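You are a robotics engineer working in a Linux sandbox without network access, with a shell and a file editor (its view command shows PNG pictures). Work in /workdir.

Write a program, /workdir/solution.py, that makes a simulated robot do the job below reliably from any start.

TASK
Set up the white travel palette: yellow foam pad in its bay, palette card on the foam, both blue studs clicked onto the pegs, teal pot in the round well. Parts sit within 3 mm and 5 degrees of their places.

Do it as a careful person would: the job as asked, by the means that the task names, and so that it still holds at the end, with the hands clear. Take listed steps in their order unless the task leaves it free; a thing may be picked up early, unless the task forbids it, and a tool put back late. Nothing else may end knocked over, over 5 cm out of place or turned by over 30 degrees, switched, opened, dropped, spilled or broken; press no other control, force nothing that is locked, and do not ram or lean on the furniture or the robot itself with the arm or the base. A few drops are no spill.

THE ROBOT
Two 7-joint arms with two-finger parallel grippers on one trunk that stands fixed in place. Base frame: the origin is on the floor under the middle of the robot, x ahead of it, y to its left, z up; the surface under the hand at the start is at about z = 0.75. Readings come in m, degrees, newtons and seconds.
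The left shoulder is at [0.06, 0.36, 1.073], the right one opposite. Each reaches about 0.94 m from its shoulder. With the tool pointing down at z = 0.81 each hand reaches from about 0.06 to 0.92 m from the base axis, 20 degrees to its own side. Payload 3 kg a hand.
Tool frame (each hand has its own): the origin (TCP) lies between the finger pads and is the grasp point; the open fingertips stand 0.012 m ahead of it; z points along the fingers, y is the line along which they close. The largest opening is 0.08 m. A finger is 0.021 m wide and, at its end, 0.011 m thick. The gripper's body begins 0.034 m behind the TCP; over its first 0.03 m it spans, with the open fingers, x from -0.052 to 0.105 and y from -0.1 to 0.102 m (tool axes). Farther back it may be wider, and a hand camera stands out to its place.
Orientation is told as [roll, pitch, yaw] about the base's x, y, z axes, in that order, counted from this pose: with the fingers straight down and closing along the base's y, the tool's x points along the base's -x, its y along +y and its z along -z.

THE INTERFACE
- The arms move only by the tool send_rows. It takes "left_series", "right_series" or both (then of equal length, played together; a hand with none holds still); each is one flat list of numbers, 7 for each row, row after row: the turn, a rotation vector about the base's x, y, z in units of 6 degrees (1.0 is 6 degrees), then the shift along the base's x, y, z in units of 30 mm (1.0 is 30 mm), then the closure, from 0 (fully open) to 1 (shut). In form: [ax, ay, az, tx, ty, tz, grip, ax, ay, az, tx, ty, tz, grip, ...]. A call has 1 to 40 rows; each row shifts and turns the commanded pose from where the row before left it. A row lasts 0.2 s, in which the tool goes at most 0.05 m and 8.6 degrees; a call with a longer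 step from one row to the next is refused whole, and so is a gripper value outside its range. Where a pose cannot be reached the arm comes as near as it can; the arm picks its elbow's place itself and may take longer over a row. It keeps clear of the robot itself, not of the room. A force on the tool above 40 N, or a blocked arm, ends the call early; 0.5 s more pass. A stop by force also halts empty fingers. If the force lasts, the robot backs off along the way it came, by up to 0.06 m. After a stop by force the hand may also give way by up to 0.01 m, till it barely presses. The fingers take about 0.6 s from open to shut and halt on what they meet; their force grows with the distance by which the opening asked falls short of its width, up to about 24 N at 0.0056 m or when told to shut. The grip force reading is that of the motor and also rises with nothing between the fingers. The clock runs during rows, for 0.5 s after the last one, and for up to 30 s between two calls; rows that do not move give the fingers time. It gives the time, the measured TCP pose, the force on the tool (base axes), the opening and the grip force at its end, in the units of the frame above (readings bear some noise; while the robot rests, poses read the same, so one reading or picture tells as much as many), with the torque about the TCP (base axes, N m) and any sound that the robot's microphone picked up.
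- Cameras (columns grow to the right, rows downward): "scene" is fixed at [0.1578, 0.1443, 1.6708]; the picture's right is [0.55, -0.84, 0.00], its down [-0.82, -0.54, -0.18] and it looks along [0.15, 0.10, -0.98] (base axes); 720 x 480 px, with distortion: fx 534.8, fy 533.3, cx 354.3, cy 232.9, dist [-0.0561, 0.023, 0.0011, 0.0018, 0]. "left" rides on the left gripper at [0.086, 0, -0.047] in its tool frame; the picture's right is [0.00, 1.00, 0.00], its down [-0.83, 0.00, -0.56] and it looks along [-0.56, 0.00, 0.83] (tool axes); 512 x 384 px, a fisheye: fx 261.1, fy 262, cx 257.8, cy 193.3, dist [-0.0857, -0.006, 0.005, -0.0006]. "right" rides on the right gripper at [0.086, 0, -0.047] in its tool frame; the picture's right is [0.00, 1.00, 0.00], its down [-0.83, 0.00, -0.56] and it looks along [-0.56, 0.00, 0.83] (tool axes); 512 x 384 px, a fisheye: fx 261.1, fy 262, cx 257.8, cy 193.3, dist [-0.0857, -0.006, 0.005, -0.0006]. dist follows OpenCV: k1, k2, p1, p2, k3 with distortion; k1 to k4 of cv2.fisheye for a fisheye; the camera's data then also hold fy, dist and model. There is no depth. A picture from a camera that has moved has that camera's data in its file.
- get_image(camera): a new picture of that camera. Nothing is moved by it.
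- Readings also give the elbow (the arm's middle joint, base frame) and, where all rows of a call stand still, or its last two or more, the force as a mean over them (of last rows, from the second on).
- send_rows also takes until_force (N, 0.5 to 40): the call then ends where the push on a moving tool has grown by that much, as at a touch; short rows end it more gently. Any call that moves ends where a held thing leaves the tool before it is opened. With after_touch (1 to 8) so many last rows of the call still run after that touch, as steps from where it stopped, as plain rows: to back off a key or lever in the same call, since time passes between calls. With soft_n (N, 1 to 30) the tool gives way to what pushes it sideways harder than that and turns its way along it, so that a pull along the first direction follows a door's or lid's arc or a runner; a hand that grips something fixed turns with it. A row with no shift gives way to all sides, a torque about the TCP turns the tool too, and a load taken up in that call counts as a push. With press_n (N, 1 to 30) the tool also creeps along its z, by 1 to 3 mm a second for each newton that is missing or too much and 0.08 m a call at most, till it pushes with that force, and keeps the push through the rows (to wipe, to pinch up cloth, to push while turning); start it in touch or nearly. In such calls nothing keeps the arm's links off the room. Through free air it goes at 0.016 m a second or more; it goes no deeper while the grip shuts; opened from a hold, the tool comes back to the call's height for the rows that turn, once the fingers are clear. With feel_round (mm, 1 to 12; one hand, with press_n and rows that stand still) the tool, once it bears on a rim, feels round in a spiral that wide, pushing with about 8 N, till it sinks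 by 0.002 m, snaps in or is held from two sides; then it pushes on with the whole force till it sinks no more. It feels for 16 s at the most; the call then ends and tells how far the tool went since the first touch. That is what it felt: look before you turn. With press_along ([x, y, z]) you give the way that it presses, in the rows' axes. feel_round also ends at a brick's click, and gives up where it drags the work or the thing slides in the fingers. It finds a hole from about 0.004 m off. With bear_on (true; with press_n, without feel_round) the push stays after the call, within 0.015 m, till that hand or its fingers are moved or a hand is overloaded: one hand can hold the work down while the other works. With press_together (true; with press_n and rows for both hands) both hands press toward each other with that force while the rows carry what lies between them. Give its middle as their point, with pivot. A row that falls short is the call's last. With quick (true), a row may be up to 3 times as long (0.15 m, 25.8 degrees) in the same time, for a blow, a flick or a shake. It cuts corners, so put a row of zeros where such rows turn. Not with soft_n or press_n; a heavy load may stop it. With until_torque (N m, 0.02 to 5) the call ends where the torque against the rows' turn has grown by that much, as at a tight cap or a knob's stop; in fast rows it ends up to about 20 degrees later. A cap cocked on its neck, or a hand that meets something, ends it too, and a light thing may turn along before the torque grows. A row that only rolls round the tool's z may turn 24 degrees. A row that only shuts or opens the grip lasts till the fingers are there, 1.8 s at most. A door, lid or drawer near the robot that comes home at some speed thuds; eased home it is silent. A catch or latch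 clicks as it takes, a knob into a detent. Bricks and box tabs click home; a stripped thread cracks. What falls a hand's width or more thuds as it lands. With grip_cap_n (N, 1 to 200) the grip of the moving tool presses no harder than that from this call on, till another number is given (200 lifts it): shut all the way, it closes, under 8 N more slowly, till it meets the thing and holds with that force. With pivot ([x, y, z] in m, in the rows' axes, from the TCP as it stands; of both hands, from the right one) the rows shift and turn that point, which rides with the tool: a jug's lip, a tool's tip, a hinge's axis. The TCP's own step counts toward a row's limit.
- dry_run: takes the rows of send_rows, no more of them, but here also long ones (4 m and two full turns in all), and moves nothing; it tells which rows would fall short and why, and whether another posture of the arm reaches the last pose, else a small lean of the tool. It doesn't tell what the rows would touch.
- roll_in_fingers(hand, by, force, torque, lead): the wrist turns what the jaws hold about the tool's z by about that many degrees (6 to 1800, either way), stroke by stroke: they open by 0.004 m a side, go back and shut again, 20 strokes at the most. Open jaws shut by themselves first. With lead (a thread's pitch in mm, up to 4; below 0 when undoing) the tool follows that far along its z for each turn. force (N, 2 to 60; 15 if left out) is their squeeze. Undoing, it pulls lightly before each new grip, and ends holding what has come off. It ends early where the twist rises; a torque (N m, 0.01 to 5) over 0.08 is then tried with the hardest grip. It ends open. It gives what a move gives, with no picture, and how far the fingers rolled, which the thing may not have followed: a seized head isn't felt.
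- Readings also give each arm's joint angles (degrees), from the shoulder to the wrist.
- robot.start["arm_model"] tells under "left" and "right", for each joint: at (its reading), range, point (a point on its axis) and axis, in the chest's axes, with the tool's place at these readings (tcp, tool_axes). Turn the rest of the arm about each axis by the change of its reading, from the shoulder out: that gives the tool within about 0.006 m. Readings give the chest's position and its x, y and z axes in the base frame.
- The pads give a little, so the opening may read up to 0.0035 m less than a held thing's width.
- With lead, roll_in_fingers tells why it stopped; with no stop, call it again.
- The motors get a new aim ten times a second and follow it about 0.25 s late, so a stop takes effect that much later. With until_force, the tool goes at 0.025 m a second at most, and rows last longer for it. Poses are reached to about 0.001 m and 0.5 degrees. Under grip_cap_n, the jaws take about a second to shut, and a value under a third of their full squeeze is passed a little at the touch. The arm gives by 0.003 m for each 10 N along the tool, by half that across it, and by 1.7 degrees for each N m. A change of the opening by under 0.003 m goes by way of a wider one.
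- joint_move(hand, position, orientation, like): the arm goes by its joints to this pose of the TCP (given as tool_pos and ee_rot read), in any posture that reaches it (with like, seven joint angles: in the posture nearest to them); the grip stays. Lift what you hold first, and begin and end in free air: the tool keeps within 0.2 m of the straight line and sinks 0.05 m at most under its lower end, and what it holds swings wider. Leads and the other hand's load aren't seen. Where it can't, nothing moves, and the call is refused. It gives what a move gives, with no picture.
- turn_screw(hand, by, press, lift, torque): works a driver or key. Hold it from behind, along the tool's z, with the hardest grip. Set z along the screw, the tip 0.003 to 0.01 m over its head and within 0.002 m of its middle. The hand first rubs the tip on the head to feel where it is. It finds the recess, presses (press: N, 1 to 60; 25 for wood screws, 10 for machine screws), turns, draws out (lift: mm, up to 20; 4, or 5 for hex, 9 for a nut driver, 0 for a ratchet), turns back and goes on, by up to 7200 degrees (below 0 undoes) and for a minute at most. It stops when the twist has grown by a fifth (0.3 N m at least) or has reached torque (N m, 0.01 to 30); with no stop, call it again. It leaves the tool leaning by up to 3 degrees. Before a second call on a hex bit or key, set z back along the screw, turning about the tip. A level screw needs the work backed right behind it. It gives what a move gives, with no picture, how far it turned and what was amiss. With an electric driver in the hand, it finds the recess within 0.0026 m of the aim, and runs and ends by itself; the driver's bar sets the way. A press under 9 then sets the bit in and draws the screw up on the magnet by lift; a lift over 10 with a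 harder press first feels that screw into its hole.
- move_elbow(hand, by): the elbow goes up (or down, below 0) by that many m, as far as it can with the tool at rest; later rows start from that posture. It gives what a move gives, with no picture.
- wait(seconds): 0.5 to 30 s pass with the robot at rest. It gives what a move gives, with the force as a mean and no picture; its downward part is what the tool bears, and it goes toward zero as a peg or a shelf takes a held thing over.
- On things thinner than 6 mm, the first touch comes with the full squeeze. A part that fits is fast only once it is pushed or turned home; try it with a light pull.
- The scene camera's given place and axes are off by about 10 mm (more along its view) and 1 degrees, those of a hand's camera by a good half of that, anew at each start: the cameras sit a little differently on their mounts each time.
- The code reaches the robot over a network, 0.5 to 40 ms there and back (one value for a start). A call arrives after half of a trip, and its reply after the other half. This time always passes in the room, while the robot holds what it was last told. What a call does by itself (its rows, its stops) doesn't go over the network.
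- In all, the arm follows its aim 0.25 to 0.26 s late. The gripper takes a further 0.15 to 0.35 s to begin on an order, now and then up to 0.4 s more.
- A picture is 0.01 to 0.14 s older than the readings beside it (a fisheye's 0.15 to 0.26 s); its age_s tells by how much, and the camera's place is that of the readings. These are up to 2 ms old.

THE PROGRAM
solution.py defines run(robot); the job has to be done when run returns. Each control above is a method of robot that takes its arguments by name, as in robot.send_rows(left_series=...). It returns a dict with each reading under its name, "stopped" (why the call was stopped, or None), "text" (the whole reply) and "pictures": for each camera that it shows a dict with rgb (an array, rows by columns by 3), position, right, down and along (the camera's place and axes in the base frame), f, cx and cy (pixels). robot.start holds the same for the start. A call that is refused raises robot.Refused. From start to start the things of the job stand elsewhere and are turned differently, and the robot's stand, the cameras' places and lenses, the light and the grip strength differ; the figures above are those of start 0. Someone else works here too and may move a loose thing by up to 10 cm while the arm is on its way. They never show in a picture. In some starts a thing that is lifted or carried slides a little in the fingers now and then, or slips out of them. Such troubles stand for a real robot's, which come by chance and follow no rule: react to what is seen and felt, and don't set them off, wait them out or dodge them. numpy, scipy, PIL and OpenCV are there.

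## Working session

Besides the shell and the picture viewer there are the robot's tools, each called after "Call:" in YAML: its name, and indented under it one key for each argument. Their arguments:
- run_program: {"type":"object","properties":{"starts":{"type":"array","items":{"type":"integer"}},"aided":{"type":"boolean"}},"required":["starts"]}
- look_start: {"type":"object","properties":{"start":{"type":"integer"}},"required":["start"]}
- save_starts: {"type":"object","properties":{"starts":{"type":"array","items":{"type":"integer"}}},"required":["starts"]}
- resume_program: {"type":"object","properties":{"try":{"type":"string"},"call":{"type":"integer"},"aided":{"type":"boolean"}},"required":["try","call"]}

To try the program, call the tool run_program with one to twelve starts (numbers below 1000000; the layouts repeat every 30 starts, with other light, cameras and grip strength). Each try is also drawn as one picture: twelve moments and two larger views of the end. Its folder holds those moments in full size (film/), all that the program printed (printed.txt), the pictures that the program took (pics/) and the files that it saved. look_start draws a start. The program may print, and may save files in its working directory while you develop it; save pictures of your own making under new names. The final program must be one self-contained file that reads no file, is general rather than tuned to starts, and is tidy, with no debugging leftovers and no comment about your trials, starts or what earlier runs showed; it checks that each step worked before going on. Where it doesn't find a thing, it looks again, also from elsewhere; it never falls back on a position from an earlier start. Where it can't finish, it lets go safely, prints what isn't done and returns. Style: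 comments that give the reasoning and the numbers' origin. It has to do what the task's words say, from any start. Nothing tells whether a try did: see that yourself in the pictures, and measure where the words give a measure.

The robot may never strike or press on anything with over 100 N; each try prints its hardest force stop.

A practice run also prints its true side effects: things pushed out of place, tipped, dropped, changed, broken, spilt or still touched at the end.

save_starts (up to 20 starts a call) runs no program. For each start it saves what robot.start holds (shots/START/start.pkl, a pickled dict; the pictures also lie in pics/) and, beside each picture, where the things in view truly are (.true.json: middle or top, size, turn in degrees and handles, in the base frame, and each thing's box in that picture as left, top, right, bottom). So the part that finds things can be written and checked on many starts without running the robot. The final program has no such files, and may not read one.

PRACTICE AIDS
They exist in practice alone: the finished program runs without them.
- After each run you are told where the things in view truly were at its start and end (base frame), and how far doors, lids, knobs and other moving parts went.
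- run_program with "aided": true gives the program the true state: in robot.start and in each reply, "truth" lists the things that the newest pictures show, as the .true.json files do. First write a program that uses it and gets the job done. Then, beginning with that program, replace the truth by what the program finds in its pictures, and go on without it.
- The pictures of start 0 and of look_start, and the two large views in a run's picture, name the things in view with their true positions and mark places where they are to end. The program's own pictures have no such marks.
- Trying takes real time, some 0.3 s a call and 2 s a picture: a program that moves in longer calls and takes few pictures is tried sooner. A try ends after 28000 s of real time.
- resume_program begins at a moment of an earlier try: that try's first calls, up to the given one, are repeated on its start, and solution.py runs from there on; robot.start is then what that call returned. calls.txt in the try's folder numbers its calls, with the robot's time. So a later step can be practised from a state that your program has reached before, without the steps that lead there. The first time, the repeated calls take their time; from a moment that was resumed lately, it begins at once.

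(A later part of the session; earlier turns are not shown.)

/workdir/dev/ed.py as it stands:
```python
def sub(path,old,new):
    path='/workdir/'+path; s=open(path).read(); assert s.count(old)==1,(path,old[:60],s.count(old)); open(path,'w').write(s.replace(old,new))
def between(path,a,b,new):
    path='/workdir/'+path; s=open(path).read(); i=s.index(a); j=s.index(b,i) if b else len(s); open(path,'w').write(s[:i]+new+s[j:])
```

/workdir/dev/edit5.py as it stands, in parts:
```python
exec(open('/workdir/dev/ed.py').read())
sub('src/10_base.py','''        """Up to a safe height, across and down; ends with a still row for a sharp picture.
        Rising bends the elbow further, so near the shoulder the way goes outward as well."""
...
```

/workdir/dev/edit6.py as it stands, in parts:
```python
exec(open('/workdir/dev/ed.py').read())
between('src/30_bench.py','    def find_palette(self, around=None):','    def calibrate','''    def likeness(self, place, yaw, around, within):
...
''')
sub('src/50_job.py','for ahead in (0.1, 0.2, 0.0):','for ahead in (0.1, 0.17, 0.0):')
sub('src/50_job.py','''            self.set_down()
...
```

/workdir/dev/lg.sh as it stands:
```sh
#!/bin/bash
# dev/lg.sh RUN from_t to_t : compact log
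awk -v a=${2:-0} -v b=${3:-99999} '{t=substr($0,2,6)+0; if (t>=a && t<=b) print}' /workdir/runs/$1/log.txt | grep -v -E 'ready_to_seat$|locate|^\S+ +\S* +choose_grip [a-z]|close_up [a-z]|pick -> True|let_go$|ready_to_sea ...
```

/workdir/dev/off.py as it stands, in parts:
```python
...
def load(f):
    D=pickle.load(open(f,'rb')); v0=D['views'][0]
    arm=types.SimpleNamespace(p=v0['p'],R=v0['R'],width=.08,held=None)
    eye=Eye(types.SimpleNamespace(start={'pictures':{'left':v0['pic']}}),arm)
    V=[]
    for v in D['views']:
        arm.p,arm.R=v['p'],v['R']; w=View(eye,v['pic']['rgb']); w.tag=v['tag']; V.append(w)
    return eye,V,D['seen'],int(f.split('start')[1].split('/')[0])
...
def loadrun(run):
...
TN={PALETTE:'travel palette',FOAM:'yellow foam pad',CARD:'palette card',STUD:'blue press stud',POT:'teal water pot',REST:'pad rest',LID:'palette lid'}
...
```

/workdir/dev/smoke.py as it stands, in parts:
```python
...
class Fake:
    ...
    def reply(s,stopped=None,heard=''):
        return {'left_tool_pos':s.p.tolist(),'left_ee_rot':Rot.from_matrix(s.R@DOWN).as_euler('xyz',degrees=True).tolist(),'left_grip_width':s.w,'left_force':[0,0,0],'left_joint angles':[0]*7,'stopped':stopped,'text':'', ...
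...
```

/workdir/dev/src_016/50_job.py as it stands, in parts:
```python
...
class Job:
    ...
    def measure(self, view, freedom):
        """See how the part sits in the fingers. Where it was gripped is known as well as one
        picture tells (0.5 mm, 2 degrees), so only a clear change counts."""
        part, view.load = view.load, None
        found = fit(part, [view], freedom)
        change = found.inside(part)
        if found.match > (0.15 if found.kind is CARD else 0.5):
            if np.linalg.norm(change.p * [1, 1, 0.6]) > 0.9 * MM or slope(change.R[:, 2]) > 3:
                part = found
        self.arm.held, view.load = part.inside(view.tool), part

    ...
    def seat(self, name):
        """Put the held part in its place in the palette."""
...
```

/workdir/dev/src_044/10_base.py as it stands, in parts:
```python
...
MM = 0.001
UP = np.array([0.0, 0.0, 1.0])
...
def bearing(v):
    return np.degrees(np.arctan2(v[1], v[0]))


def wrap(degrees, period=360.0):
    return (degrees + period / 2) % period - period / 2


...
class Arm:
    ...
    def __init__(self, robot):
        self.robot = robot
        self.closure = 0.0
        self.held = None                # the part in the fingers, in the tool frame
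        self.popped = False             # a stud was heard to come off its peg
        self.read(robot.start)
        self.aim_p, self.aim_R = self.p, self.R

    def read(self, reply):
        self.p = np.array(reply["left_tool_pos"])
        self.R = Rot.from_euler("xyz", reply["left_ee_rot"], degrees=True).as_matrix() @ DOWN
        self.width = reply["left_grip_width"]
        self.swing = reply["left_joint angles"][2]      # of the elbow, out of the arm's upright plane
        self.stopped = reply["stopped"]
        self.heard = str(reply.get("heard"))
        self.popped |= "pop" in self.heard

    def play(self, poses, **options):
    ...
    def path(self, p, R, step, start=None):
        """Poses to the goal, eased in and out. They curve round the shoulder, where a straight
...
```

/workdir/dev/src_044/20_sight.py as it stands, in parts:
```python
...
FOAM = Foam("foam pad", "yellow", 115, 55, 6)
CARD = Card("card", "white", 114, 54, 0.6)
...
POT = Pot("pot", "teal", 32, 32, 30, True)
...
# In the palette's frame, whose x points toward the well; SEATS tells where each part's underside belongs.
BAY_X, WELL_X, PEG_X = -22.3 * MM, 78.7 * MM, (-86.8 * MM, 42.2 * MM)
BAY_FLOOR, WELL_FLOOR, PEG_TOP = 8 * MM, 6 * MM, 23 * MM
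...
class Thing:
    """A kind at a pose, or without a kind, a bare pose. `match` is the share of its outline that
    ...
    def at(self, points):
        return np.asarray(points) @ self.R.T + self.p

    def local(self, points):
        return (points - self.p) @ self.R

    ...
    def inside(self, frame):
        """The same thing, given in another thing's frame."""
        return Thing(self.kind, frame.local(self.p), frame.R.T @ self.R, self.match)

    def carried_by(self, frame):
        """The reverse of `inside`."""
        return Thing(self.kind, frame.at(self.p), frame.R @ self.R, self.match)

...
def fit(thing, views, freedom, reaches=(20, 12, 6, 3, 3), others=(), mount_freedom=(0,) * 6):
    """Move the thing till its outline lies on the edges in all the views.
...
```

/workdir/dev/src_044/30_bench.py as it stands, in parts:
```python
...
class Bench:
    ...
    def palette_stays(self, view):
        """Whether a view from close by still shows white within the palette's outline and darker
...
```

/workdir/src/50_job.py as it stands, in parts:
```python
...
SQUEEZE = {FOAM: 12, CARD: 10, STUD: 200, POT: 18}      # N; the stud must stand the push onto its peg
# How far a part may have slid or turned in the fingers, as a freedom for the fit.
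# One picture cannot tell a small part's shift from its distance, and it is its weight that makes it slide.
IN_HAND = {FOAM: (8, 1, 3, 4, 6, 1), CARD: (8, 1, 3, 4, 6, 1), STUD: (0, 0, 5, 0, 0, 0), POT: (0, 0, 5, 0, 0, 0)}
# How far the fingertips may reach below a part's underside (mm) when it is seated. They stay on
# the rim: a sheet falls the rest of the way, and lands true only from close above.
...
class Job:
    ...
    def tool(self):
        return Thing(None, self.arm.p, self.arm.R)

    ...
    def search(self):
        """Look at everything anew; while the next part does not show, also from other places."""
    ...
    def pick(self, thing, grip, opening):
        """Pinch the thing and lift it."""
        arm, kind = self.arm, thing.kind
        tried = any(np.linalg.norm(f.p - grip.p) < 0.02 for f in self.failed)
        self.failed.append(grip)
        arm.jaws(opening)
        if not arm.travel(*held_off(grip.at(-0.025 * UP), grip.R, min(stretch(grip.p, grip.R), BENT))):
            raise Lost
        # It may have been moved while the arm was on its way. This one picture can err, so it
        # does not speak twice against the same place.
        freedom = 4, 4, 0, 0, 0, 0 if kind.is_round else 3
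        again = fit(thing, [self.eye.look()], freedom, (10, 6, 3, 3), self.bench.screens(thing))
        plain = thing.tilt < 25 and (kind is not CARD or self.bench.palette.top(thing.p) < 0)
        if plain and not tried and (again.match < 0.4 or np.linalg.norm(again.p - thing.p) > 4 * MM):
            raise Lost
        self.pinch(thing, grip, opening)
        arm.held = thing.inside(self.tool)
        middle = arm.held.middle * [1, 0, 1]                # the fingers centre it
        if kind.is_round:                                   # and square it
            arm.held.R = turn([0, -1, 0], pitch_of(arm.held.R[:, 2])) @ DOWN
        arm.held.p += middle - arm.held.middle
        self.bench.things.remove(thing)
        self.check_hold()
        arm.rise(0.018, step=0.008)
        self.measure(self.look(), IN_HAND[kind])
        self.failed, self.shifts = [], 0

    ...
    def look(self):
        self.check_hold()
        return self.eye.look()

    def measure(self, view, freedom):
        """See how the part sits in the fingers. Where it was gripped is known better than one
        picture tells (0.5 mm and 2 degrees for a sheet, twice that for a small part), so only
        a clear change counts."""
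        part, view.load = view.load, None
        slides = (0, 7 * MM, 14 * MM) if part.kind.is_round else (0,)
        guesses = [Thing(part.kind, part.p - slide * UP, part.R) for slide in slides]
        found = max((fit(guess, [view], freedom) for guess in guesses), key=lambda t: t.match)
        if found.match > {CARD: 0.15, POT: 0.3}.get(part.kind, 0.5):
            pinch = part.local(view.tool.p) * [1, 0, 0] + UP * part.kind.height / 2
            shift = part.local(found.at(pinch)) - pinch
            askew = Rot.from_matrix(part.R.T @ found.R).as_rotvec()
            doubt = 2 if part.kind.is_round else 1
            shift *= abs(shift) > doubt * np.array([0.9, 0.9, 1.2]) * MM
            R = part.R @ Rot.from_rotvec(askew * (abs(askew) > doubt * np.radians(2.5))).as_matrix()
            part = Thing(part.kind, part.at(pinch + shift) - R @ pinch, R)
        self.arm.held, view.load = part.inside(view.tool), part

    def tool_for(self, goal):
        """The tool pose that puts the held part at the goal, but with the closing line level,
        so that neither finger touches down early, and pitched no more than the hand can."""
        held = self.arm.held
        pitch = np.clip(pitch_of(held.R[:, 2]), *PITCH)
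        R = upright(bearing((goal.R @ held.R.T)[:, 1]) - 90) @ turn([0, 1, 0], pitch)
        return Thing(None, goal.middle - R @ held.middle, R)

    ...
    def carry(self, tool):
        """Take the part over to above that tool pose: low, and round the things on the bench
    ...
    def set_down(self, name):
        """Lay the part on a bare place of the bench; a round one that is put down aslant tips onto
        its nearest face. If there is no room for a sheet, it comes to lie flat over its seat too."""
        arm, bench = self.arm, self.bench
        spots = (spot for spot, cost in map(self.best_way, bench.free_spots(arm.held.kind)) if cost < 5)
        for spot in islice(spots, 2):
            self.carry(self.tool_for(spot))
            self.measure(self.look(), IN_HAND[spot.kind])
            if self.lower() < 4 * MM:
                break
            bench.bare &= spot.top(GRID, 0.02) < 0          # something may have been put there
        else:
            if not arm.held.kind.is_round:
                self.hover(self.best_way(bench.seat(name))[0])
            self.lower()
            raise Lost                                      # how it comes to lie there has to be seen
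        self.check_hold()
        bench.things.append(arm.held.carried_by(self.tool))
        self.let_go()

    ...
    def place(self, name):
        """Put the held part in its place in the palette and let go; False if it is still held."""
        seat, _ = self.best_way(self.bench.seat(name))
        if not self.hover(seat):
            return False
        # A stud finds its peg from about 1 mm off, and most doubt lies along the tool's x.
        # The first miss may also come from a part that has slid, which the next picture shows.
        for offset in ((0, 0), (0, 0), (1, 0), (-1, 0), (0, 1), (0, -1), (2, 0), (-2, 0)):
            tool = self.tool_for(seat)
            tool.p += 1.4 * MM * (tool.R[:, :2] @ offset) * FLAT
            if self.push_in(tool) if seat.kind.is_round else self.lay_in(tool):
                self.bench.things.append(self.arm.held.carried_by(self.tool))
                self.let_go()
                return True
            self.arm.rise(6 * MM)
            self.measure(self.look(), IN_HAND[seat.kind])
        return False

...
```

```bash
cd /workdir && ls runs/*/data.pkl | sed -E 's/runs\/([0-9]+)_.*/\1/' | uniq -c | tr '\n' ' '; cat > dev/cardstat.py <<'EOF'
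# per card laying: x error of the in-hand estimate before and after the hover picture, and where it landed
import sys,pickle,numpy as np,glob,os,re
np.set_printoptions(suppress=True,precision=1,linewidth=200)
for d in sys.argv[1:]:
    if not os.path.exists(d+'/data.pkl'): continue
    D=pickle.load(open(d+'/data.pkl','rb'))['views']; L=open(d+'/log.txt').read().split('\n')
    pic=None;hs=[];o=[]
    for l in L:
        m=re.search(r'picture (\d+)$',l)
        if m: pic=int(m[1])
        m=re.search(r' held \[ *(\S+) +(\S+) +([^\] ]+)',l)
        if m and D[pic]['held'] and D[pic]['held'][0]=='card': hs.append((pic,float(m[1])))
        if 'lay_in -> True' in l and hs and hs[-1][0]==pic and len(hs)>1:
            def tx(i):
                c=[a for a in D[i]['truth'] if a['name']=='palette card']
                return ((np.array(c[0]['centre'])-D[i]['p'])@D[i]['R']*1000)[0] if c else np.nan
            (i,a),(j,b)=hs[-2:]; t=np.nanmean([tx(i),tx(j)])
            T=D[j+1]['truth']; P=next(a_ for a_ in T if a_['name']=='travel palette'); c=[a_ for a_ in T if a_['name']=='palette card']
            y=np.radians(P['yaw']); R=np.array([[np.cos(y),np.sin(y),0],[-np.sin(y),np.cos(y),0],[0,0,1]])
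            l_=R@(np.array(c[0]['centre'])-P['centre'])*1000+[22.3,0,0] if c else np.zeros(3)
            o.append(f"x{t:4.0f} nom{D[i]['held'][1][0]*1000-t:5.1f} lift{a-t:5.1f} hover{b-t:5.1f} landed{l_[:2]} z{c and c[0]['centre'][2]}")
    if o: print(os.path.basename(d),' | '.join(o))
EOF
python3 dev/cardstat.py runs/0[2-4]*_start* 2>&1 | cut -c1-170
```

```text
      3 010      12 011       2 012       1 013       1 014       2 015       3 016       3 019       4 021       4 023       4 024       5 025       6 026       7 027       1 028       2 029       1 031       6 032       8 033       8 040      12 042       8 043      12 044      12 045 026_start150 x  -0 nom  0.4 lift  0.4 hover  0.4 landed[-0.7  1. ] z0.764
026_start156 x   1 nom -0.4 lift -0.4 hover -0.4 landed[ 0.3 -0.2] z0.764
026_start165 x   0 nom -0.5 lift -0.5 hover -0.5 landed[0.3 0.2] z0.764
027_start149 x  -9 nom  0.2 lift  0.2 hover  0.2 landed[-0.  -1.1] z0.764
027_start160 x   1 nom -0.2 lift -0.2 hover -0.2 landed[ 0.3 -0.4] z0.764
027_start168 x  -1 nom  0.5 lift  0.5 hover  0.5 landed[ 1.7 -0.3] z0.764
027_start169 x  -1 nom  0.1 lift  0.1 hover  0.1 landed[0.3 0.2] z0.764
027_start173 x   1 nom -0.3 lift -0.3 hover -0.3 landed[0.2 1.2] z0.764
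027_start174 x  12 nom  0.3 lift  0.3 hover  0.3 landed[0.3 0.4] z0.764
027_start177 x -32 nom  0.2 lift  0.1 hover  0.1 landed[ 0.3 -0.4] z0.764
028_start200 x -24 nom  0.5 lift  0.5 hover -0.5 landed[-0.1 -0.5] z0.764
029_start190 x   0 nom  0.2 lift  0.2 hover  0.2 landed[-0.7 -0.4] z0.764
029_start205 x  -0 nom -0.3 lift -0.3 hover -0.3 landed[-0.7 -0.2] z0.764
031_start324 x  11 nom  0.7 lift  0.7 hover  0.7 landed[ 1.3 -3. ] z0.765
032_start334 x   1 nom -0.0 lift -0.1 hover -0.1 landed[-0.8  0.8] z0.764
032_start350 x   1 nom  0.3 lift  0.2 hover  0.2 landed[0.1 0.1] z0.764
033_start364 x -40 nom  0.1 lift  0.1 hover -0.8 landed[-0.9  0.2] z0.764
033_start368 x  -8 nom -0.5 lift -0.5 hover -0.5 landed[ 0.3 -0.2] z0.764
033_start370 x   0 nom -0.1 lift -0.2 hover -0.2 landed[-0.7 -0.4] z0.764
033_start371 x   1 nom -0.7 lift -0.7 hover -0.7 landed[ 0.3 -0.2] z0.764
033_start372 x  -1 nom  0.5 lift  0.4 hover  0.4 landed[ 0.1 -0.1] z0.764
033_start377 x  -0 nom  0.2 lift  0.2 hover  0.2 landed[ 0.1 -0.3] z0.764
033_start380 x   1 nom -0.6 lift -0.7 hover -0.7 landed[-0.1 -0.5] z0.764
033_start384 x  -0 nom  0.2 lift  0.3 hover  0.3 landed[0.3 0.4] z0.764
040_start390 x  -1 nom  1.0 lift  1.0 hover -0.3 landed[-0.8  0. ] z0.764
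040_start393 x   1 nom -0.7 lift  0.4 hover  0.4 landed[ 1.3 -0.3] z0.764
040_start395 x   9 nom -0.1 lift -0.1 hover -0.1 landed[-0.7 -0.6] z0.764
040_start398 x   1 nom  0.2 lift  0.2 hover  0.2 landed[0.3 0.8] z0.764
040_start403 x -45 nom  1.4 lift  1.4 hover  1.4 landed[2.3 0. ] z0.764
040_start413 x  36 nom -0.1 lift -0.0 hover -0.0 landed[0.3 0.2] z0.764
040_start416 x   0 nom -0.7 lift  0.3 hover  0.3 landed[ 0.3 -0.8] z0.764
042_start423 x  -9 nom  0.4 lift  0.3 hover  0.3 landed[-0.1 -0.1] z0.764
042_start426 x  -0 nom -0.3 lift -0.3 hover -0.3 landed[ 0.3 -0.2] z0.764
042_start427 x -24 nom -0.1 lift -0.1 hover -0.1 landed[ 0.9 -0.8] z0.764
042_start432 x   1 nom -0.6 lift -0.5 hover -0.5 landed[-0.   0.9] z0.764
042_start433 x -44 nom -0.4 lift  0.9 hover -0.1 landed[ 0.3 -1. ] z0.764
042_start434 x  -0 nom -0.3 lift -0.3 hover -0.3 landed[0.1 1.1] z0.764
042_start435 x   1 nom -0.4 lift -0.4 hover -0.4 landed[0.3 0.2] z0.764
042_start436 x  -0 nom -0.4 lift -0.4 hover -0.4 landed[ 0.3 -1. ] z0.764
042_start446 x  -1 nom  0.2 lift  0.3 hover  0.3 landed[-0.7 -0.8] z0.764
042_start463 x -43 nom -0.2 lift -0.2 hover -1.4 landed[-1.7  0. ] z0.765
042_start493 x  42 nom  0.2 lift  0.2 hover  2.0 landed[1.3 0. ] z0.764
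043_start452 x  -7 nom -0.4 lift -0.4 hover -0.4 landed[0.9 0.3] z0.764
043_start457 x   1 nom -0.0 lift -0.0 hover -0.0 landed[ 0.1 -0.1] z0.764
043_start467 x -24 nom  0.1 lift  0.2 hover  0.2 landed[ 0.1 -0.3] z0.764
043_start470 x -24 nom -0.1 lift -0.1 hover  0.9 landed[ 1.9 -0.8] z0.764
043_start474 x   0 nom  0.1 lift  0.0 hover  0.0 landed[0.3 0.4] z0.764
043_start496 x -24 nom -0.0 lift -0.1 hover -0.1 landed[-0.7 -1. ] z0.764
043_start526 x  15 nom  0.1 lift  0.1 hover  0.1 landed[0.3 0. ] z0.764
043_start556 x  44 nom -0.2 lift -0.2 hover-19.5 landed[-18.7   1. ] z0.769 | x  -0 nom  0.0 lift -0.0 hover -0.0 landed[0.3 0. ] z0.764
044_start600 x   1 nom -0.4 lift -0.4 hover -0.4 landed[ 0.1 -0.7] z0.764
044_start601 x  -0 nom  0.3 lift  0.3 hover  0.3 landed[-0.5  0.5] z0.764
044_start602 x   8 nom -0.2 lift -0.3 hover -0.3 landed[0.2 0.2] z0.764
044_start603 x   0 nom  0.2 lift  0.3 hover  0.3 landed[ 0.2 -0.1] z0.764
044_start604 x   0 nom  0.1 lift  0.1 hover  0.1 landed[0.1 0.1] z0.764
044_start605 x  -0 nom  0.3 lift  0.3 hover  0.3 landed[0.3 0. ] z0.764
044_start608 x  -0 nom  0.1 lift  0.1 hover  1.0 landed[ 1.2 -1.3] z0.764
044_start609 x  -1 nom  0.3 lift  0.4 hover  0.4 landed[ 0.8 -1.3] z0.764
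044_start610 x   0 nom  0.1 lift  0.0 hover  0.0 landed[ 1.3 -0.4] z0.764
044_start611 x -24 nom  0.3 lift  0.3 hover  0.3 landed[0.3 0.2] z0.764
044_start618 x   1 nom -0.1 lift -0.1 hover -0.1 landed[-0.   0.9] z0.764
044_start619 x   0 nom -0.6 lift  0.4 hover  0.4 landed[1.3 0.1] z0.764
045_start606 x   0 nom  0.6 lift  0.6 hover  0.6 landed[ 0.3 -0.2] z0.764
045_start607 x  17 nom -0.2 lift -0.2 hover -0.2 landed[1.1 0. ] z0.764
045_start612 x -15 nom -0.2 lift -0.3 hover -2.7 landed[2.1 0.2] z0.765
045_start613 x -45 nom  0.9 lift  0.8 hover  0.8 landed[1.3 0. ] z0.764
045_start614 x  -0 nom  0.1 lift  0.1 hover  0.1 landed[-0.9  1. ] z0.764
045_start615 x   0 nom  0.1 lift  0.1 hover  0.1 landed[0.3 0.2] z0.764
045_start616 x   0 nom -0.1 lift -0.1 hover -0.1 landed[ 0.3 -1. ] z0.764
045_start617 x  -8 nom -0.3 lift -0.3 hover -0.3 landed[ 0.1 -0.3] z0.764
045_start620 x -24 nom -0.5 lift -0.5 hover -0.5 landed[-0.1 -0.5] z0.764
045_start621 x -20 nom  0.2 lift  0.2 hover  0.2 landed[0.2 0.1] z0.764
045_start622 x  -5 nom  0.2 lift  0.2 hover  0.2 landed[0.9 0.1] z0.764
045_start623 x   9 nom -0.4 lift -0.4 hover -0.4 landed[ 0.3 -0.8] z0.764
```

```bash
cd /workdir && cat > dev/pegs.py <<'EOF'
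import sys,pickle,numpy as np,glob,os
np.set_printoptions(suppress=True,precision=2,linewidth=200)
A={}
for d in sorted(glob.glob('runs/0[2-4]*_start*')):
    if not os.path.exists(d+'/data.pkl'): continue
    try: D=pickle.load(open(d+'/data.pkl','rb'))['views']; T=[v['truth'] for v in D if any(a['name']=='travel palette' for a in v['truth'])][-1]
    except Exception: continue
    P=next(a for a in T if a['name']=='travel palette'); y=np.radians(P['yaw']); R=np.array([[np.cos(y),np.sin(y),0],[-np.sin(y),np.cos(y),0],[0,0,1]])
    for a in T:
        l=R@(np.array(a['centre'])-P['centre'])*1000
        for n,u in (('yellow foam pad',-22.3),('palette card',-22.3),('blue press stud',-86.8),('blue press stud',42.2),('teal water pot',78.7)):
            if a['name']==n and np.hypot(l[0]-u,l[1])<3.5: A.setdefault((n,u),[]).append([l[0]-u,l[1],np.sign(P['yaw'])])
for k,v in A.items():
    v=np.array(v); print(k,len(v),v[:,:2].mean(0),v[:,:2].std(0),'yaw+',v[v[:,2]>0,:2].mean(0),'yaw-',v[v[:,2]<0,:2].mean(0))
EOF
python3 dev/pegs.py; sed -e "s/=='card'/=='foam pad'/; s/palette card/yellow foam pad/g" dev/cardstat.py > dev/foamstat.py; python3 dev/foamstat.py runs/0[2-4]*_start* 2>&1 | cut -c1-170 > /tmp/foam.txt; wc -l /tmp/foam.txt; awk '{print}' /tmp/foam.txt | python3 -c "
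import sys,re
import numpy as np
rows=[]
for l in sys.stdin:
    ms=re.findall(r'nom *(-?[\d.]+) lift *(-?[\d.]+) hover *(-?[\d.]+)',l)
    for m in ms: rows.append(list(map(float,m)))
    if any(max(abs(float(x)) for x in m)>1.05 for m in ms) or 'z0.76'+'1' not in l: print(l.strip())
print(np.std(rows,0))
"
```

```text
('yellow foam pad', -22.3) 80 [ 0.26 -0.11] [0.59 0.6 ] yaw+ [ 0.22 -0.03] yaw- [ 0.28 -0.13]
('palette card', -22.3) 75 [ 0.24 -0.  ] [0.74 0.54] yaw+ [0.25 0.16] yaw- [ 0.23 -0.05]
('teal water pot', 78.7) 47 [ 0.24 -0.14] [0.56 0.66] yaw+ [ 0.25 -0.25] yaw- [ 0.24 -0.1 ]
('blue press stud', -86.8) 48 [0.8 0. ] [0.26 0.59] yaw+ [ 0.8  -0.07] yaw- [0.8  0.03]
('blue press stud', 42.2) 48 [-0.16 -0.06] [0.29 0.44] yaw+ [-0.14 -0.1 ] yaw- [-0.17 -0.04]
78 /tmp/foam.txt
027_start173 x  -1 nom  0.3 lift  4.7 hover -0.1 landed[-0.7  0.2] z0.761
027_start174 x  -0 nom  0.6 lift 11.6 hover  0.2 landed[1.3 0.4] z0.761
031_start324 x  -1 nom  0.6 lift 17.5 hover 14.7 landed[-11.7   2. ] z0.771 | x   9 nom -0.1 lift -0.0 hover -0.0 landed[ 1.3 -0. ] z0.761
032_start338 x  -0 nom  1.1 lift  1.1 hover  3.0 landed[2.3 0. ] z0.764 | x  40 nom -0.6 lift -0.6 hover -0.6 landed[-0.7  0.2] z0.761
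032_start340 x  -8 nom -0.1 lift  4.7 hover -0.5 landed[ 0.3 -0.4] z0.761
033_start372 x  -0 nom  0.2 lift  0.2 hover  2.5 landed[-2.   0.6] z0.764 | x  27 nom -0.4 lift -0.4 hover -0.4 landed[ 0.1 -0.1] z0.761
040_start393 x -38 nom -0.1 lift -1.1 hover -4.5 landed[-1.5  6.8] z0.767
042_start432 x   1 nom -0.4 lift  4.2 hover -0.5 landed[ 0.1 -0.1] z0.761
043_start470 x   0 nom  0.1 lift  0.1 hover  0.1 landed[ 1.9 -0.8] z0.764
[0.36424851 2.44774903 1.78087533]
```

```bash
cd /workdir && cat dev/off.py | head -70; cat > dev/palbias.py <<'EOF'
import re,glob,numpy as np
A=[];S={}
for f in glob.glob('runs/0[2-4]*_start*/log.txt'):
    L=open(f).read()
    e=[[float(x) for x in m] for m in re.findall(r'fit palette\[[^\]]*\] y(-?[\d.]+) .*? m(?:1.00|0.9\d) ERR\[ *(\S+) +(\S+) ',L.split('level ')[-1])]
    if e:
        e=np.array(e); y=np.radians(e[:,0]); A.append([np.median(e[:,1]*np.cos(y)+e[:,2]*np.sin(y)),np.median(-e[:,1]*np.sin(y)+e[:,2]*np.cos(y)),np.median(e[:,1]),np.median(e[:,2]),np.sign(e[0,0])])
A=np.array(A); print(len(A),A.mean(0).round(2),A.std(0).round(2),A[A[:,4]>0].mean(0).round(2),A[A[:,4]<0].mean(0).round(2))
EOF
python3 dev/palbias.py; grep -h -E 'snap|seated' runs/027_start170/log.txt | cut -c1-150;  grep -E 'fit card|lay_in|held' runs/027_start170/log.txt | cut -c1-150 | sed -n 4,12p
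```

```text
# offline harness
import sys,glob,pickle,types,time,numpy as np,cv2
np.set_printoptions(suppress=True,linewidth=200,precision=2)
for f in sorted(glob.glob('/workdir/src/*.py')): exec(compile(open(f).read(),f,'exec'))
FILES=sorted(glob.glob('/workdir/runs/01[01]_start*/data.pkl'))
def load(f):
    D=pickle.load(open(f,'rb')); v0=D['views'][0]
    arm=types.SimpleNamespace(p=v0['p'],R=v0['R'],width=.08,held=None)
    eye=Eye(types.SimpleNamespace(start={'pictures':{'left':v0['pic']}}),arm)
    V=[]
    for v in D['views']:
        arm.p,arm.R=v['p'],v['R']; w=View(eye,v['pic']['rgb']); w.tag=v['tag']; V.append(w)
    return eye,V,D['seen'],int(f.split('start')[1].split('/')[0])
def draw(view,things,box=None,zoom=1):
    im=cv2.resize(view.rgb.astype(np.uint8),None,fx=zoom,fy=zoom,interpolation=cv2.INTER_CUBIC)
    for t in things:
        for _,pts,*_ in t.kind.edges(t.local(view.place)):
            for u in view.project(t.at(pts)): cv2.circle(im,tuple(int(round(a)) for a in (u+.5)*zoom-.5),1,(255,0,0),-1)
    if box is not None:
        c=((view.project(things[0].middle)+.5)*zoom).astype(int); im=cv2.getRectSubPix(im,(box,box) if np.isscalar(box) else box,tuple(map(float,c)))
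    return im
def show(ims,cols,out='/workdir/dev/v.png'):
    ims=list(ims)
    while len(ims)%cols: ims.append(ims[0]*0)
    cv2.imwrite(out,np.vstack([np.hstack(ims[i:i+cols]) for i in range(0,len(ims),cols)])[...,::-1])
def calibrated(f):
    eye,V,seen,n=load(f); t=seen['travel palette']
    pal=Thing(PALETTE,[t['centre'][0]+.003,t['centre'][1]-.002,.75],turn(UP,t['yaw']+1))
    pal=fit(pal,V[2:6],(20,20,0,0,0,10),(24,24,12,6,3),mount_freedom=(8,8,8,1,1,1))
    pal=fit(pal,V[1:],(20,20,0,0,0,10),(6,3,3),mount_freedom=(8,8,8,1,1,1))
    eye.balance(V[2:6],pal.at(oblong(.26,.13,40)[0]))
    for v in V: v.layers={}
    return eye,V,seen,n,pal
def ortho(v,c,yaw,z,w,h,res):
    u,t=np.meshgrid(np.arange(-w/2,w/2,res),-np.arange(-h/2,h/2,res))
    X=np.stack([u,t,0*u],-1)@turn(UP,yaw).T+[c[0],c[1],z]
    px=v.project(X).astype(np.float32)
    return cv2.remap(v.rgb,px[...,0],px[...,1],cv2.INTER_CUBIC).clip(0,255).astype(np.uint8)

NAMES={'palette':['travel palette'],'foam pad':['yellow foam pad'],'card':['palette card'],'stud':['stud0','stud1'],'pot':['teal water pot'],'pad rest':['pad rest'],'lid':['palette lid'],'cutting mat':['work mat']}
def err(t,seen):
    c=[seen[k] for k in NAMES[t.kind.name] if k in seen]
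    if not c: return np.full(3,999.),0,0
    tr=min(c,key=lambda a:np.linalg.norm(np.array(a['centre'])-t.middle))
    return (t.middle-tr['centre'])*1000, 0 if t.kind.is_round else wrap(bearing(t.R[:,0])-tr['yaw']-(90 if t.kind is REST else 0),180), tr['tilt']

def loadrun(run):
    D=pickle.load(open(f'/workdir/runs/{run}/data.pkl','rb'))['views']; v0=D[0]
    arm=types.SimpleNamespace(p=v0['p'],R=v0['R'],width=.08,held=None)
    eye=Eye(types.SimpleNamespace(start={'pictures':{'left':v0['pic']}}),arm)
    eye.mount=Thing(None,*D[-1]['mount']); eye.cast=D[-1]['cast']; V=[]
    for v in D:
        h=v.get('held'); arm.held=h and Thing({k.name:k for k in (FOAM,CARD,STUD,POT)}[h[0]],h[1],h[2])
        arm.p,arm.R,arm.width=v['p'],v['R'],v['width']; w=View(eye,v['pic']['rgb']); w.tag=v['tag']; w.truth=v['truth']; V.append(w)
    return V
TN={PALETTE:'travel palette',FOAM:'yellow foam pad',CARD:'palette card',STUD:'blue press stud',POT:'teal water pot',REST:'pad rest',LID:'palette lid'}
def true(view,kind,near=None):
    c=[a for a in view.truth if a['name']==TN[kind]]
    if not c: return None
    a=min(c,key=lambda a:np.linalg.norm(np.array(a['centre'])-(view.tool.p if near is None else near)))
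    p=np.array(a['centre'])-UP*kind.height/2
    if kind is PALETTE: p[2]=.75
    return Thing(kind,p,turn(UP,a['yaw']))
112 [ 0.15 -0.08 -0.11 -0.1  -0.54] [0.27 0.28 0.25 0.3  0.84] [ 0.12  0.08 -0.07  0.11  1.  ] [ 0.16 -0.13 -0.13 -0.16 -1.  ]
[ 131.6]   seated {'foam pad in it': [-0.3, -0.5, 0.0]}
[ 177.2]   seated {'foam pad in it': [-0.3, -0.5, 0.0]}
[ 259.2]   seated {'card on the fo': [-0.1, 0.1, 0.0], 'foam pad in it': [-0.3, -0.5, 0.0]}
[ 304.8]       * stopped in row 11 (left hand): the force on the tool changed by as muc snap [576.  304.2 779.5] [-0.3  0.6  1. ] w 22.4
[ 319.0]   seated {'stud on the ou': [0.6, 0.3, 0.0], 'card on the fo': [-0.1, 0.1, 0.0], 'foam pad in it': [-0.3, -0.5, 0.0]}
[ 382.9]   seated {'stud on the in': [-0.3, 0.0, 0.0], 'stud on the ou': [0.8, 0.1, 0.0], 'card on the fo': [-0.1, 0.1, 0.0], 'foam pad in it': [-0.3,
[ 436.0]   seated {'pot in the wel': [0.7, 0.2, 0.0], 'stud on the in': [-0.2, 0.2, 0.0], 'stud on the ou': [0.7, 0.1, 0.0], 'card on the fo': [-0.1, 
[  99.1]     lay_in -> True
[ 151.2]     fit card[609.5 455.5 764.2] y106.8 p-0.0 r-0.0 m0.96 ERR[-0.5  0.5  0.5] -0.2
[ 159.8]       fit card[610.7 455.3 781.8] y106.4 p-0.9 r1.1 m0.93 ERR[-0.3  0.3  1.1] -0.6
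[ 159.8]     held [-24.  -0.  11.] [-0.   0.2] w 53.4
[ 163.0]         * stopped in row 11 (left hand): the held thing left the tool; the comma  [635.  317.6 796.8] [ 0.5 -0.6  1.1] w 37.9
[ 217.6]     fit card[627.3 401.8 764.2] y104.6 p-0.0 r-0.0 m0.96 ERR[ 0.3 -0.2  0.5] -0.4
[ 227.4]       fit card[627.9 403.1 784.2] y104.5 p-0.2 r-0.1 m0.88 ERR[-0.1  0.1  0.5] -0.5
[ 227.4]     held [-12.3   0.    9.7] [-0.  -0.3] w 53.3
[ 231.2]         fit card[587.6 234.4 790.7] y99.2 p-0.0 r-0.6 m0.82 ERR[-0.4  0.4 -0. ] 0.2
```

```bash
cd /workdir && dev/lg.sh 027_start170 360 390 | cut -c1-200; ls runs/027_start170; dev/lg.sh 028_start198 0 9999 | grep -E '\*|pop|####' | head -40
```

```text
[360.1] picture 57
[360.1] fit stud[598.2 176.4 786.6] y-66.0 p-0.3 r-0.4 m0.85 ERR[0.2 -0.6 -0.4] 0.0
[360.1] fit stud[598.2 176.4 786.5] y-66.0 p-0.3 r-0.4 m0.87 ERR[0.3 -0.6 -0.5] 0.0
[360.1] fit stud[598.3 176.4 786.5] y-66.0 p-0.3 r-0.4 m0.87 ERR[0.4 -0.6 -0.5] 0.0
[360.1] held [0.5 0. 15.1] [-0.2 -0. ] w 22.6
[360.1] palette_stays
[360.1] palette_stays -> True
[360.1] hover -> True
[360.1] push_in tool[596.2 176.8 780.3] yaw -66 lean 0.2 st 0.485
[363.4] settle True [596.1 177.1 790.4] [-0.1 0.3 -0.4] [0.13 -0.05 0.01]
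[366.3] * touch [596.3 177.4 779.6] [-0.5 0.3 0.4] w 22.6
[367.8] push_in -> True
[372.3] seat -> True
[382.9] pictures 58 .. 60
[382.9] fit palette[589.2 219.2 750.2] y-80.9 m0.89 ERR[0.2 0.2 -3.6] 0.1
[382.9] fit stud[595.8 177.9 764.1] y-80.9 m0.86 ERR[-0.2 -0.1 -0.9] 0.0
[382.9] fit stud[575.6 304.1 765. ] y-80.9 m0.98 ERR[-0.4 0.1 0. ] 0.0
[382.9] seated {'stud on the in': [-0.3, 0.0, 0.0], 'stud on the ou': [0.8, 0.1, 0.0], 'card on the fo': [-0.1, 0.1, 0.0], 'foam pad in it': [-0.3, -0.5, 0.0]}
[382.9] === checkpoint call 224
[382.9] advance pot in the well
calls.txt
ck108.pkl
ck152.pkl
ck188.pkl
ck224.pkl
ck28.pkl
ck70.pkl
film.png
log.txt
printed.txt
solution.py
[60.7] * touch [730.1 20. 762.1] [-0.1 0.7 0.8] w 24.2
[93.1] * stopped in row 9 (left hand): the held thing left the tool; the comman [783.3 222.8 797.3] [-0.4 -1.9 -0.2] w 42.8
[202.9] * touch [657.6 37. 775.9] [-0.7 0.4 0.7] w 23.6
[243.3] * touch [658.6 362.5 773.6] [0.6 -0.7 0.3] w 53.5
[282.1] * touch [660.6 362.2 773. ] [-0.3 0.2 0.1] w 53.3
[319.8] * touch [659.5 362.5 773.5] [-0.7 0. -0.1] w 53.6
[424.6] * touch snap [639.7 -29.1 778.7] [0.8 -0.1 0.3] w 22.9
[485.1] * touch snap [673.4 94.8 779.5] [0.3 -0.8 -0.6] w 23.1
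[486.6] * None pop [673.4 94.7 781.8] [0.6 0.5 -0.5] w 23.1
[486.6] XX pull 1 [673.4 94.7 781.8] [0.6 0.5 -0.5] pop
[495.3] * None snap [673.4 95.2 779.3] [-1.5 0.5 0.4] w 23.1
[504.8] * None pop [673.3 94.8 781.5] [1. 1.9 -1.4] w 23.1
[504.8] XX pull 7 [673.3 94.8 781.5] [1. 1.9 -1.4] pop
[519.3] * touch snap [673.8 95.2 791.1] [0. 0.3 0.2] w 4.1
[520.9] * touch [673.9 95.3 791.1] [-0.6 -0.4 0. ] w 4.1
[522.7] * touch [674. 95.2 791.1] [0. -0.3 -0.1] w 4.1
 try: r=f(*a,**k)
 try: r=f(*a,**k)
```

```bash
cd /workdir && cat > dev/inhand.py <<'EOF'
exec(open('/workdir/dev/off.py').read())
import os
from multiprocessing import Pool
VAR={'old':{FOAM:[(8,1,3,4,6,1)]*2,CARD:[(8,1,3,4,6,1),(8,0,0,0,0,0)]},
     'x0':{FOAM:[(0,1,3,4,6,1)]*2,CARD:[(0,1,3,4,6,1),(0,0,3,0,6,0)]},
     'x0b':{FOAM:[(0,0,3,4,6,0)]*2,CARD:[(0,0,3,4,6,0),None]}}
def one(run):
    V=loadrun(run); out=[]
    seqs=[];prev=-9
    for i,v in enumerate(V):
        if v.load and not v.load.kind.is_round:
            if i!=prev+1: seqs.append([])
            seqs[-1].append((v,v.load)); prev=i
    for seq in seqs:
        kind=seq[0][1].kind
        for name,F in VAR.items():
            held=seq[0][1].inside(seq[0][0].tool)
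            for k,(v,_) in enumerate(seq[:2]):
                job=types.SimpleNamespace(arm=types.SimpleNamespace(held=held)); v.load=held.carried_by(v.tool)
                if F[kind][k]: Job.measure(job,v,F[kind][k])
                held=job.arm.held; est=held.carried_by(v.tool)
                c=[a for a in v.truth if a['name']==TN[kind]]
                if c:
                    e=(est.middle-c[0]['centre'])@est.R*1000
                    out.append((run,kind.name,name,k,*e,est.tilt-c[0]['tilt'],wrap(bearing(est.R[:,0])-c[0]['yaw'],90)))
    return out
runs=[os.path.basename(os.path.dirname(f)) for f in sorted(glob.glob('/workdir/runs/0[3-4]*_start*/data.pkl')+glob.glob('/workdir/runs/02[6-9]_start*/data.pkl'))]
with Pool(6) as P: R=sum(P.map(one,runs),[])
pickle.dump(R,open('/tmp/inhand.pkl','wb'))
for kind in ('foam pad','card'):
    for k in (0,1):
        for name in VAR:
            E=np.array([r[4:] for r in R if r[1:4]==(kind,name,k)])
            print(kind,k,name,len(E),'rms',np.sqrt((E**2).mean(0)),'big',(abs(E)>[1.5,1.5,2,3,1.5]).sum(0))
EOF
nproc; time python3 dev/inhand.py
```

```text
2
foam pad 0 old 112 rms [2.3  0.33 0.6  0.96 0.51] big [8 0 2 2 1]
foam pad 0 x0 112 rms [0.44 0.31 0.47 0.67 0.36] big [0 0 0 1 0]
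foam pad 0 x0b 112 rms [0.44 0.31 0.45 0.75 0.36] big [0 0 0 1 0]
foam pad 1 old 99 rms [1.75 0.52 1.02 1.28 0.63] big [5 1 3 4 2]
foam pad 1 x0 99 rms [0.42 0.46 1.07 1.21 0.35] big [0 2 2 4 1]
foam pad 1 x0b 99 rms [0.43 0.36 1.23 1.48 0.35] big [0 1 1 3 1]
card 0 old 178 rms [1.22 0.74 2.06 2.45 0.34] big [ 5  3 12  8  0]
card 0 x0 178 rms [0.46 0.55 1.88 2.36 0.43] big [ 1  2 11  7  1]
card 0 x0b 178 rms [0.48 0.41 1.67 2.4  0.45] big [1 1 9 7 1]
card 1 old 96 rms [2.55 0.43 1.3  1.9  0.36] big [7 1 6 3 0]
card 1 x0 96 rms [0.46 0.32 0.88 0.66 0.39] big [1 0 3 2 1]
card 1 x0b 96 rms [0.47 0.32 0.95 1.52 0.35] big [1 0 5 3 0]
real	1m5.097s
user	1m40.211s
sys	0m20.686s
```

```bash
cd /workdir && python3 - <<'EOF'
import pickle,numpy as np
np.set_printoptions(suppress=True,precision=1,linewidth=200)
R=pickle.load(open('/tmp/inhand.pkl','rb'))
for i,r in enumerate(R):
    if r[2]=='x0' and (abs(np.array(r[4:]))>[1.5,1.5,2,3,1.5]).any():
        b=[q for q in R[i:i+4] if q[0]==r[0] and q[2]=='x0b' and q[3]==r[3]]
        print(r[0],r[1],r[3],np.array(r[4:]),'x0b',np.array(b[0][4:]) if b else '')
EOF
```

```text
031_start324 card 0 [ 0.8 -0.1  2.   0.8  0.2] x0b [ 0.8 -0.1  1.9  0.8  0.2]
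031_start324 card 1 [0.6 0.  2.7 0.4 0.5] x0b [0.6 0.  2.6 0.4 0.5]
032_start338 foam pad 1 [ 0.5 -2.2 -4.8  3.9 -0.2] x0b [ 1.  -0.3  0.5 -1.8 -0.2]
032_start340 card 0 [  0.2   0.4   3.2 -15.7   0.4] x0b [  0.2   0.4   3.2 -15.7   0.4]
032_start340 card 0 [ -0.4  -0.9  -2.4 -13.1   1.1] x0b [ -0.3  -0.9  -2.5 -13.2   1. ]
032_start340 card 1 [-0.2 -0.4  0.5  0.1  1.9] x0b [ -1.   -0.4  -2.6 -11.8   1.2]
032_start354 card 0 [-0.5 -0.5  0.1  5.1 -0.7] x0b [-0.5 -0.5 -0.4  1.2 -1.2]
032_start354 card 0 [  0.8   0.3  -2.7 -18.3  -0. ] x0b [  0.8   0.3  -2.7 -18.3  -0. ]
033_start368 card 0 [ 0.1 -0.   4.   4.8  0.4] x0b [ 0.1 -0.3  4.   3.8  0.3]
033_start372 card 0 [ 1.6  5.1 10.1 -2.4 -0.1] x0b [ 2.2  0.7  3.7  8.7 -0.5]
033_start384 card 0 [ 0.4 -0.1  2.2  0.7 -0.6] x0b [ 0.4 -0.1  2.1  0.7 -0.6]
040_start393 foam pad 1 [ 0.6  2.5  7.8 -7.2 -2. ] x0b [ 0.2  1.6 10.9 -9.8 -2. ]
040_start403 card 1 [-1.8  0.1  1.6  0.3  0.4] x0b [-1.8  0.1  1.6  0.3  0.4]
040_start413 card 1 [ 0.1  0.4  3.1 -0.9  0.1] x0b [ 0.1  0.4  0.2 -0.9  0.1]
040_start416 foam pad 0 [ 0.3 -0.1 -0.7 -3.2 -0.4] x0b [ 0.3 -0.  -0.7 -0.4 -0.4]
042_start436 foam pad 1 [ 0.4 -0.3  0.6  5.   0.5] x0b [0.4 0.6 0.6 3.  0.5]
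043_start452 card 0 [ 1.2  0.4 13.6 11.6 -0.3] x0b [ 1.2  0.4 13.6 11.7 -0.3]
043_start556 card 0 [-0.2  0.1  2.8 -3.5 -0.6] x0b [-0.2  0.1  2.5 -3.3 -0.6]
044_start603 card 0 [-0.8  0.4  2.1  0.2  0.9] x0b [-0.8  0.4  1.9  0.2  0.9]
045_start607 card 1 [-0.5  0.2  1.2  3.2 -0.2] x0b [-0.4  0.2  0.1  0.4 -0.1]
045_start613 card 1 [-0.4 -0.   3.4  3.3  0.3] x0b [-0.5 -0.   1.1  0.6  0.3]
045_start616 foam pad 1 [ 0.5  0.3 -0.   3.6 -0.3] x0b [ 0.5  0.3  1.5 -0.6 -0.3]
045_start623 card 0 [-0.9 -3.1 15.5 -2.7 -3.9] x0b [-1.2 -3.3 14.  -1.3 -4.1]
```

```bash
cd /workdir && cat dev/ed.py && cat > dev/edit7.py <<'EOF'
exec(open('dev/ed.py').read())
B,S,J='src/10_base.py','src/20_sight.py','src/50_job.py'
sub(S,"BAY_X, WELL_X, PEG_X = -22.3 * MM, 78.7 * MM, (-86.8 * MM, 42.2 * MM)","BAY_X, WELL_X, PEG_X = -22.2 * MM, 78.8 * MM, (-86.2 * MM, 41.8 * MM)")
sub(B,"""        self.popped = False             # a stud was heard to come off its peg
""","""        self.snapped = False            # a stud was heard to click onto its peg
        self.popped = False             # or to come off it
""")
sub(B,"""        self.heard = str(reply.get("heard"))
        self.popped |= "pop" in self.heard
""","""        self.snapped |= "snap" in str(reply.get("heard"))
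        self.popped |= "pop" in str(reply.get("heard"))
""")
between(J,"# How far a part may have slid","# How far the fingertips may reach","")
sub(J,"self.measure(self.look(), IN_HAND[kind])","self.measure(self.look())")
sub(J,"self.measure(self.look(), IN_HAND[spot.kind])","self.measure(self.look())")
sub(J,"self.measure(self.look(), IN_HAND[seat.kind])","self.measure(self.look())")
EOF
python3 dev/edit7.py; sed -n 1,12p src/50_job.py
```

```text
def sub(path,old,new):
    path='/workdir/'+path; s=open(path).read(); assert s.count(old)==1,(path,old[:60],s.count(old)); open(path,'w').write(s.replace(old,new))
def between(path,a,b,new):
    path='/workdir/'+path; s=open(path).read(); i=s.index(a); j=s.index(b,i) if b else len(s); open(path,'w').write(s[:i]+new+s[j:])


# ---------------------------------------------------------------- the job

SQUEEZE = {FOAM: 12, CARD: 10, STUD: 200, POT: 18}      # N; the stud must stand the push onto its peg
# How far the fingertips may reach below a part's underside (mm) when it is seated. They stay on
# the rim: a sheet falls the rest of the way, and lands true only from close above.
OVERHANG = {FOAM: 3, CARD: 3, STUD: -0.5, POT: -10}


class Job:
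    def __init__(self, robot):
```

```bash
cd /workdir && cat > dev/edit8.py <<'EOF'
exec(open('dev/ed.py').read())
B,S,J='src/10_base.py','src/20_sight.py','src/50_job.py'
between(J,"    def measure(self, view, freedom):","    def tool_for(",'''    def measure(self, view):
        """See how the part sits in the fingers. Its weight may make it slide down, and a sheet
        may tip. Sideways it stays as it was gripped, which is known to 0.5 mm, whereas one picture
        cannot tell a shift from a change of distance. For that reason only a clear change counts."""
        part, view.load = view.load, None
        freedom, slides = ((0, 0, 5, 0, 0, 0), (0, 7, 14)) if part.kind.is_round else ((0, 0, 3, 4, 6, 0), (0,))
        guesses = [Thing(part.kind, part.p - slide * MM * UP, part.R) for slide in slides]
        found = max((fit(guess, [view], freedom) for guess in guesses), key=lambda t: t.match)
        if found.match > (0.3 if part.kind is POT else 0.5):
            pinch = part.local(view.tool.p) * [1, 0, 0] + UP * part.kind.height / 2
            shift = part.local(found.at(pinch)) - pinch
            shift *= abs(shift) > (2.4 if part.kind.is_round else 1.2) * MM
            askew = Rot.from_matrix(part.R.T @ found.R).as_rotvec()
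            R = part.R @ Rot.from_rotvec(askew * (abs(askew) > np.radians(2.5))).as_matrix()
            part = Thing(part.kind, part.at(pinch + shift) - R @ pinch, R)
        self.arm.held, view.load = part.inside(view.tool), part

''')
between(J,"        kind, palette = seat.kind, self.bench.palette\n","        if self.bench.palette_stays(view)",'''        palette = self.bench.palette
        self.carry(self.tool_for(seat))
        view = self.look()
        if seat.kind is not CARD:       # which does not show against the white rim
            self.measure(view)
''')
EOF
python3 dev/edit8.py; cat > dev/inhand.py <<'EOF'
exec(open('/workdir/dev/off.py').read())
import os,inspect
from multiprocessing import Pool
src=open('/workdir/src/50_job.py').read(); src=src[src.index('    def measure('):src.index('    def tool_for(')]
import textwrap
VAR={}
for name,th in (('.15','0.15'),('.3','0.3'),('.5','0.5'),('.7','0.7')):
    g=dict(globals()); exec(textwrap.dedent(src.replace('else 0.5)','else '+th+')')),g); VAR[name]=g['measure']
def one(run):
    V=loadrun(run); out=[]
    seqs=[];prev=-9
    for i,v in enumerate(V):
        if v.load and not v.load.kind.is_round:
            if i!=prev+1: seqs.append([])
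            seqs[-1].append((v,v.load)); prev=i
    for seq in seqs:
        kind=seq[0][1].kind
        for name,F in VAR.items():
            held=seq[0][1].inside(seq[0][0].tool)
            for k,(v,_) in enumerate(seq[:2]):
                job=types.SimpleNamespace(arm=types.SimpleNamespace(held=held)); v.load=held.carried_by(v.tool)
                if k==0 or kind is FOAM: F(job,v)
                held=job.arm.held; est=held.carried_by(v.tool)
                c=[a for a in v.truth if a['name']==TN[kind]]
                if c:
                    e=(est.middle-c[0]['centre'])@est.R*1000
                    out.append((run,kind.name,name,k,*e,est.tilt-c[0]['tilt'],wrap(bearing(est.R[:,0])-c[0]['yaw'],90)))
    return out
runs=[os.path.basename(os.path.dirname(f)) for f in sorted(glob.glob('/workdir/runs/0[3-4]*_start*/data.pkl')+glob.glob('/workdir/runs/02[6-9]_start*/data.pkl'))]
with Pool(2) as P: R=sum(P.map(one,runs),[])
pickle.dump(R,open('/tmp/inhand.pkl','wb'))
for kind in ('foam pad','card'):
    for k in (0,1):
        for name in VAR:
            E=np.array([r[4:] for r in R if r[1:4]==(kind,name,k)])
            print(kind,k,name,len(E),'rms',np.sqrt((E**2).mean(0)),'big',(abs(E)>[1.5,1.5,2,3,1.5]).sum(0))
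EOF
time python3 dev/inhand.py
```

```text
foam pad 0 .15 112 rms [0.45 0.31 0.82 0.89 0.44] big [0 0 5 2 1]
foam pad 0 .3 112 rms [0.44 0.31 0.65 0.78 0.41] big [0 0 3 1 1]
foam pad 0 .5 112 rms [0.44 0.31 0.45 0.75 0.36] big [0 0 0 1 0]
foam pad 0 .7 112 rms [0.44 0.31 0.45 0.67 0.36] big [0 0 0 0 0]
foam pad 1 .15 99 rms [0.47 0.36 1.77 1.43 0.35] big [1 1 4 5 1]
foam pad 1 .3 99 rms [0.43 0.36 1.3  1.42 0.35] big [0 1 3 5 1]
foam pad 1 .5 99 rms [0.43 0.36 1.23 1.48 0.35] big [0 1 1 3 1]
foam pad 1 .7 99 rms [0.43 0.36 1.23 1.42 0.35] big [0 1 1 2 1]
card 0 .15 178 rms [0.48 0.41 1.67 2.4  0.45] big [1 1 9 7 1]
card 0 .3 178 rms [0.47 0.48 2.03 2.54 0.41] big [1 1 9 7 1]
card 0 .5 178 rms [0.47 0.48 2.38 2.46 0.41] big [1 1 9 6 1]
card 0 .7 178 rms [0.47 0.48 2.36 2.45 0.41] big [1 1 8 5 1]
card 1 .15 96 rms [0.47 0.32 0.95 1.52 0.35] big [1 0 5 3 0]
card 1 .3 96 rms [0.49 0.31 1.31 1.36 0.35] big [1 0 5 3 0]
card 1 .5 96 rms [0.49 0.31 1.3  1.36 0.35] big [1 0 5 3 0]
card 1 .7 96 rms [0.49 0.31 1.22 1.3  0.35] big [1 0 4 2 0]
real	0m50.575s
user	1m19.135s
sys	0m17.137s
```

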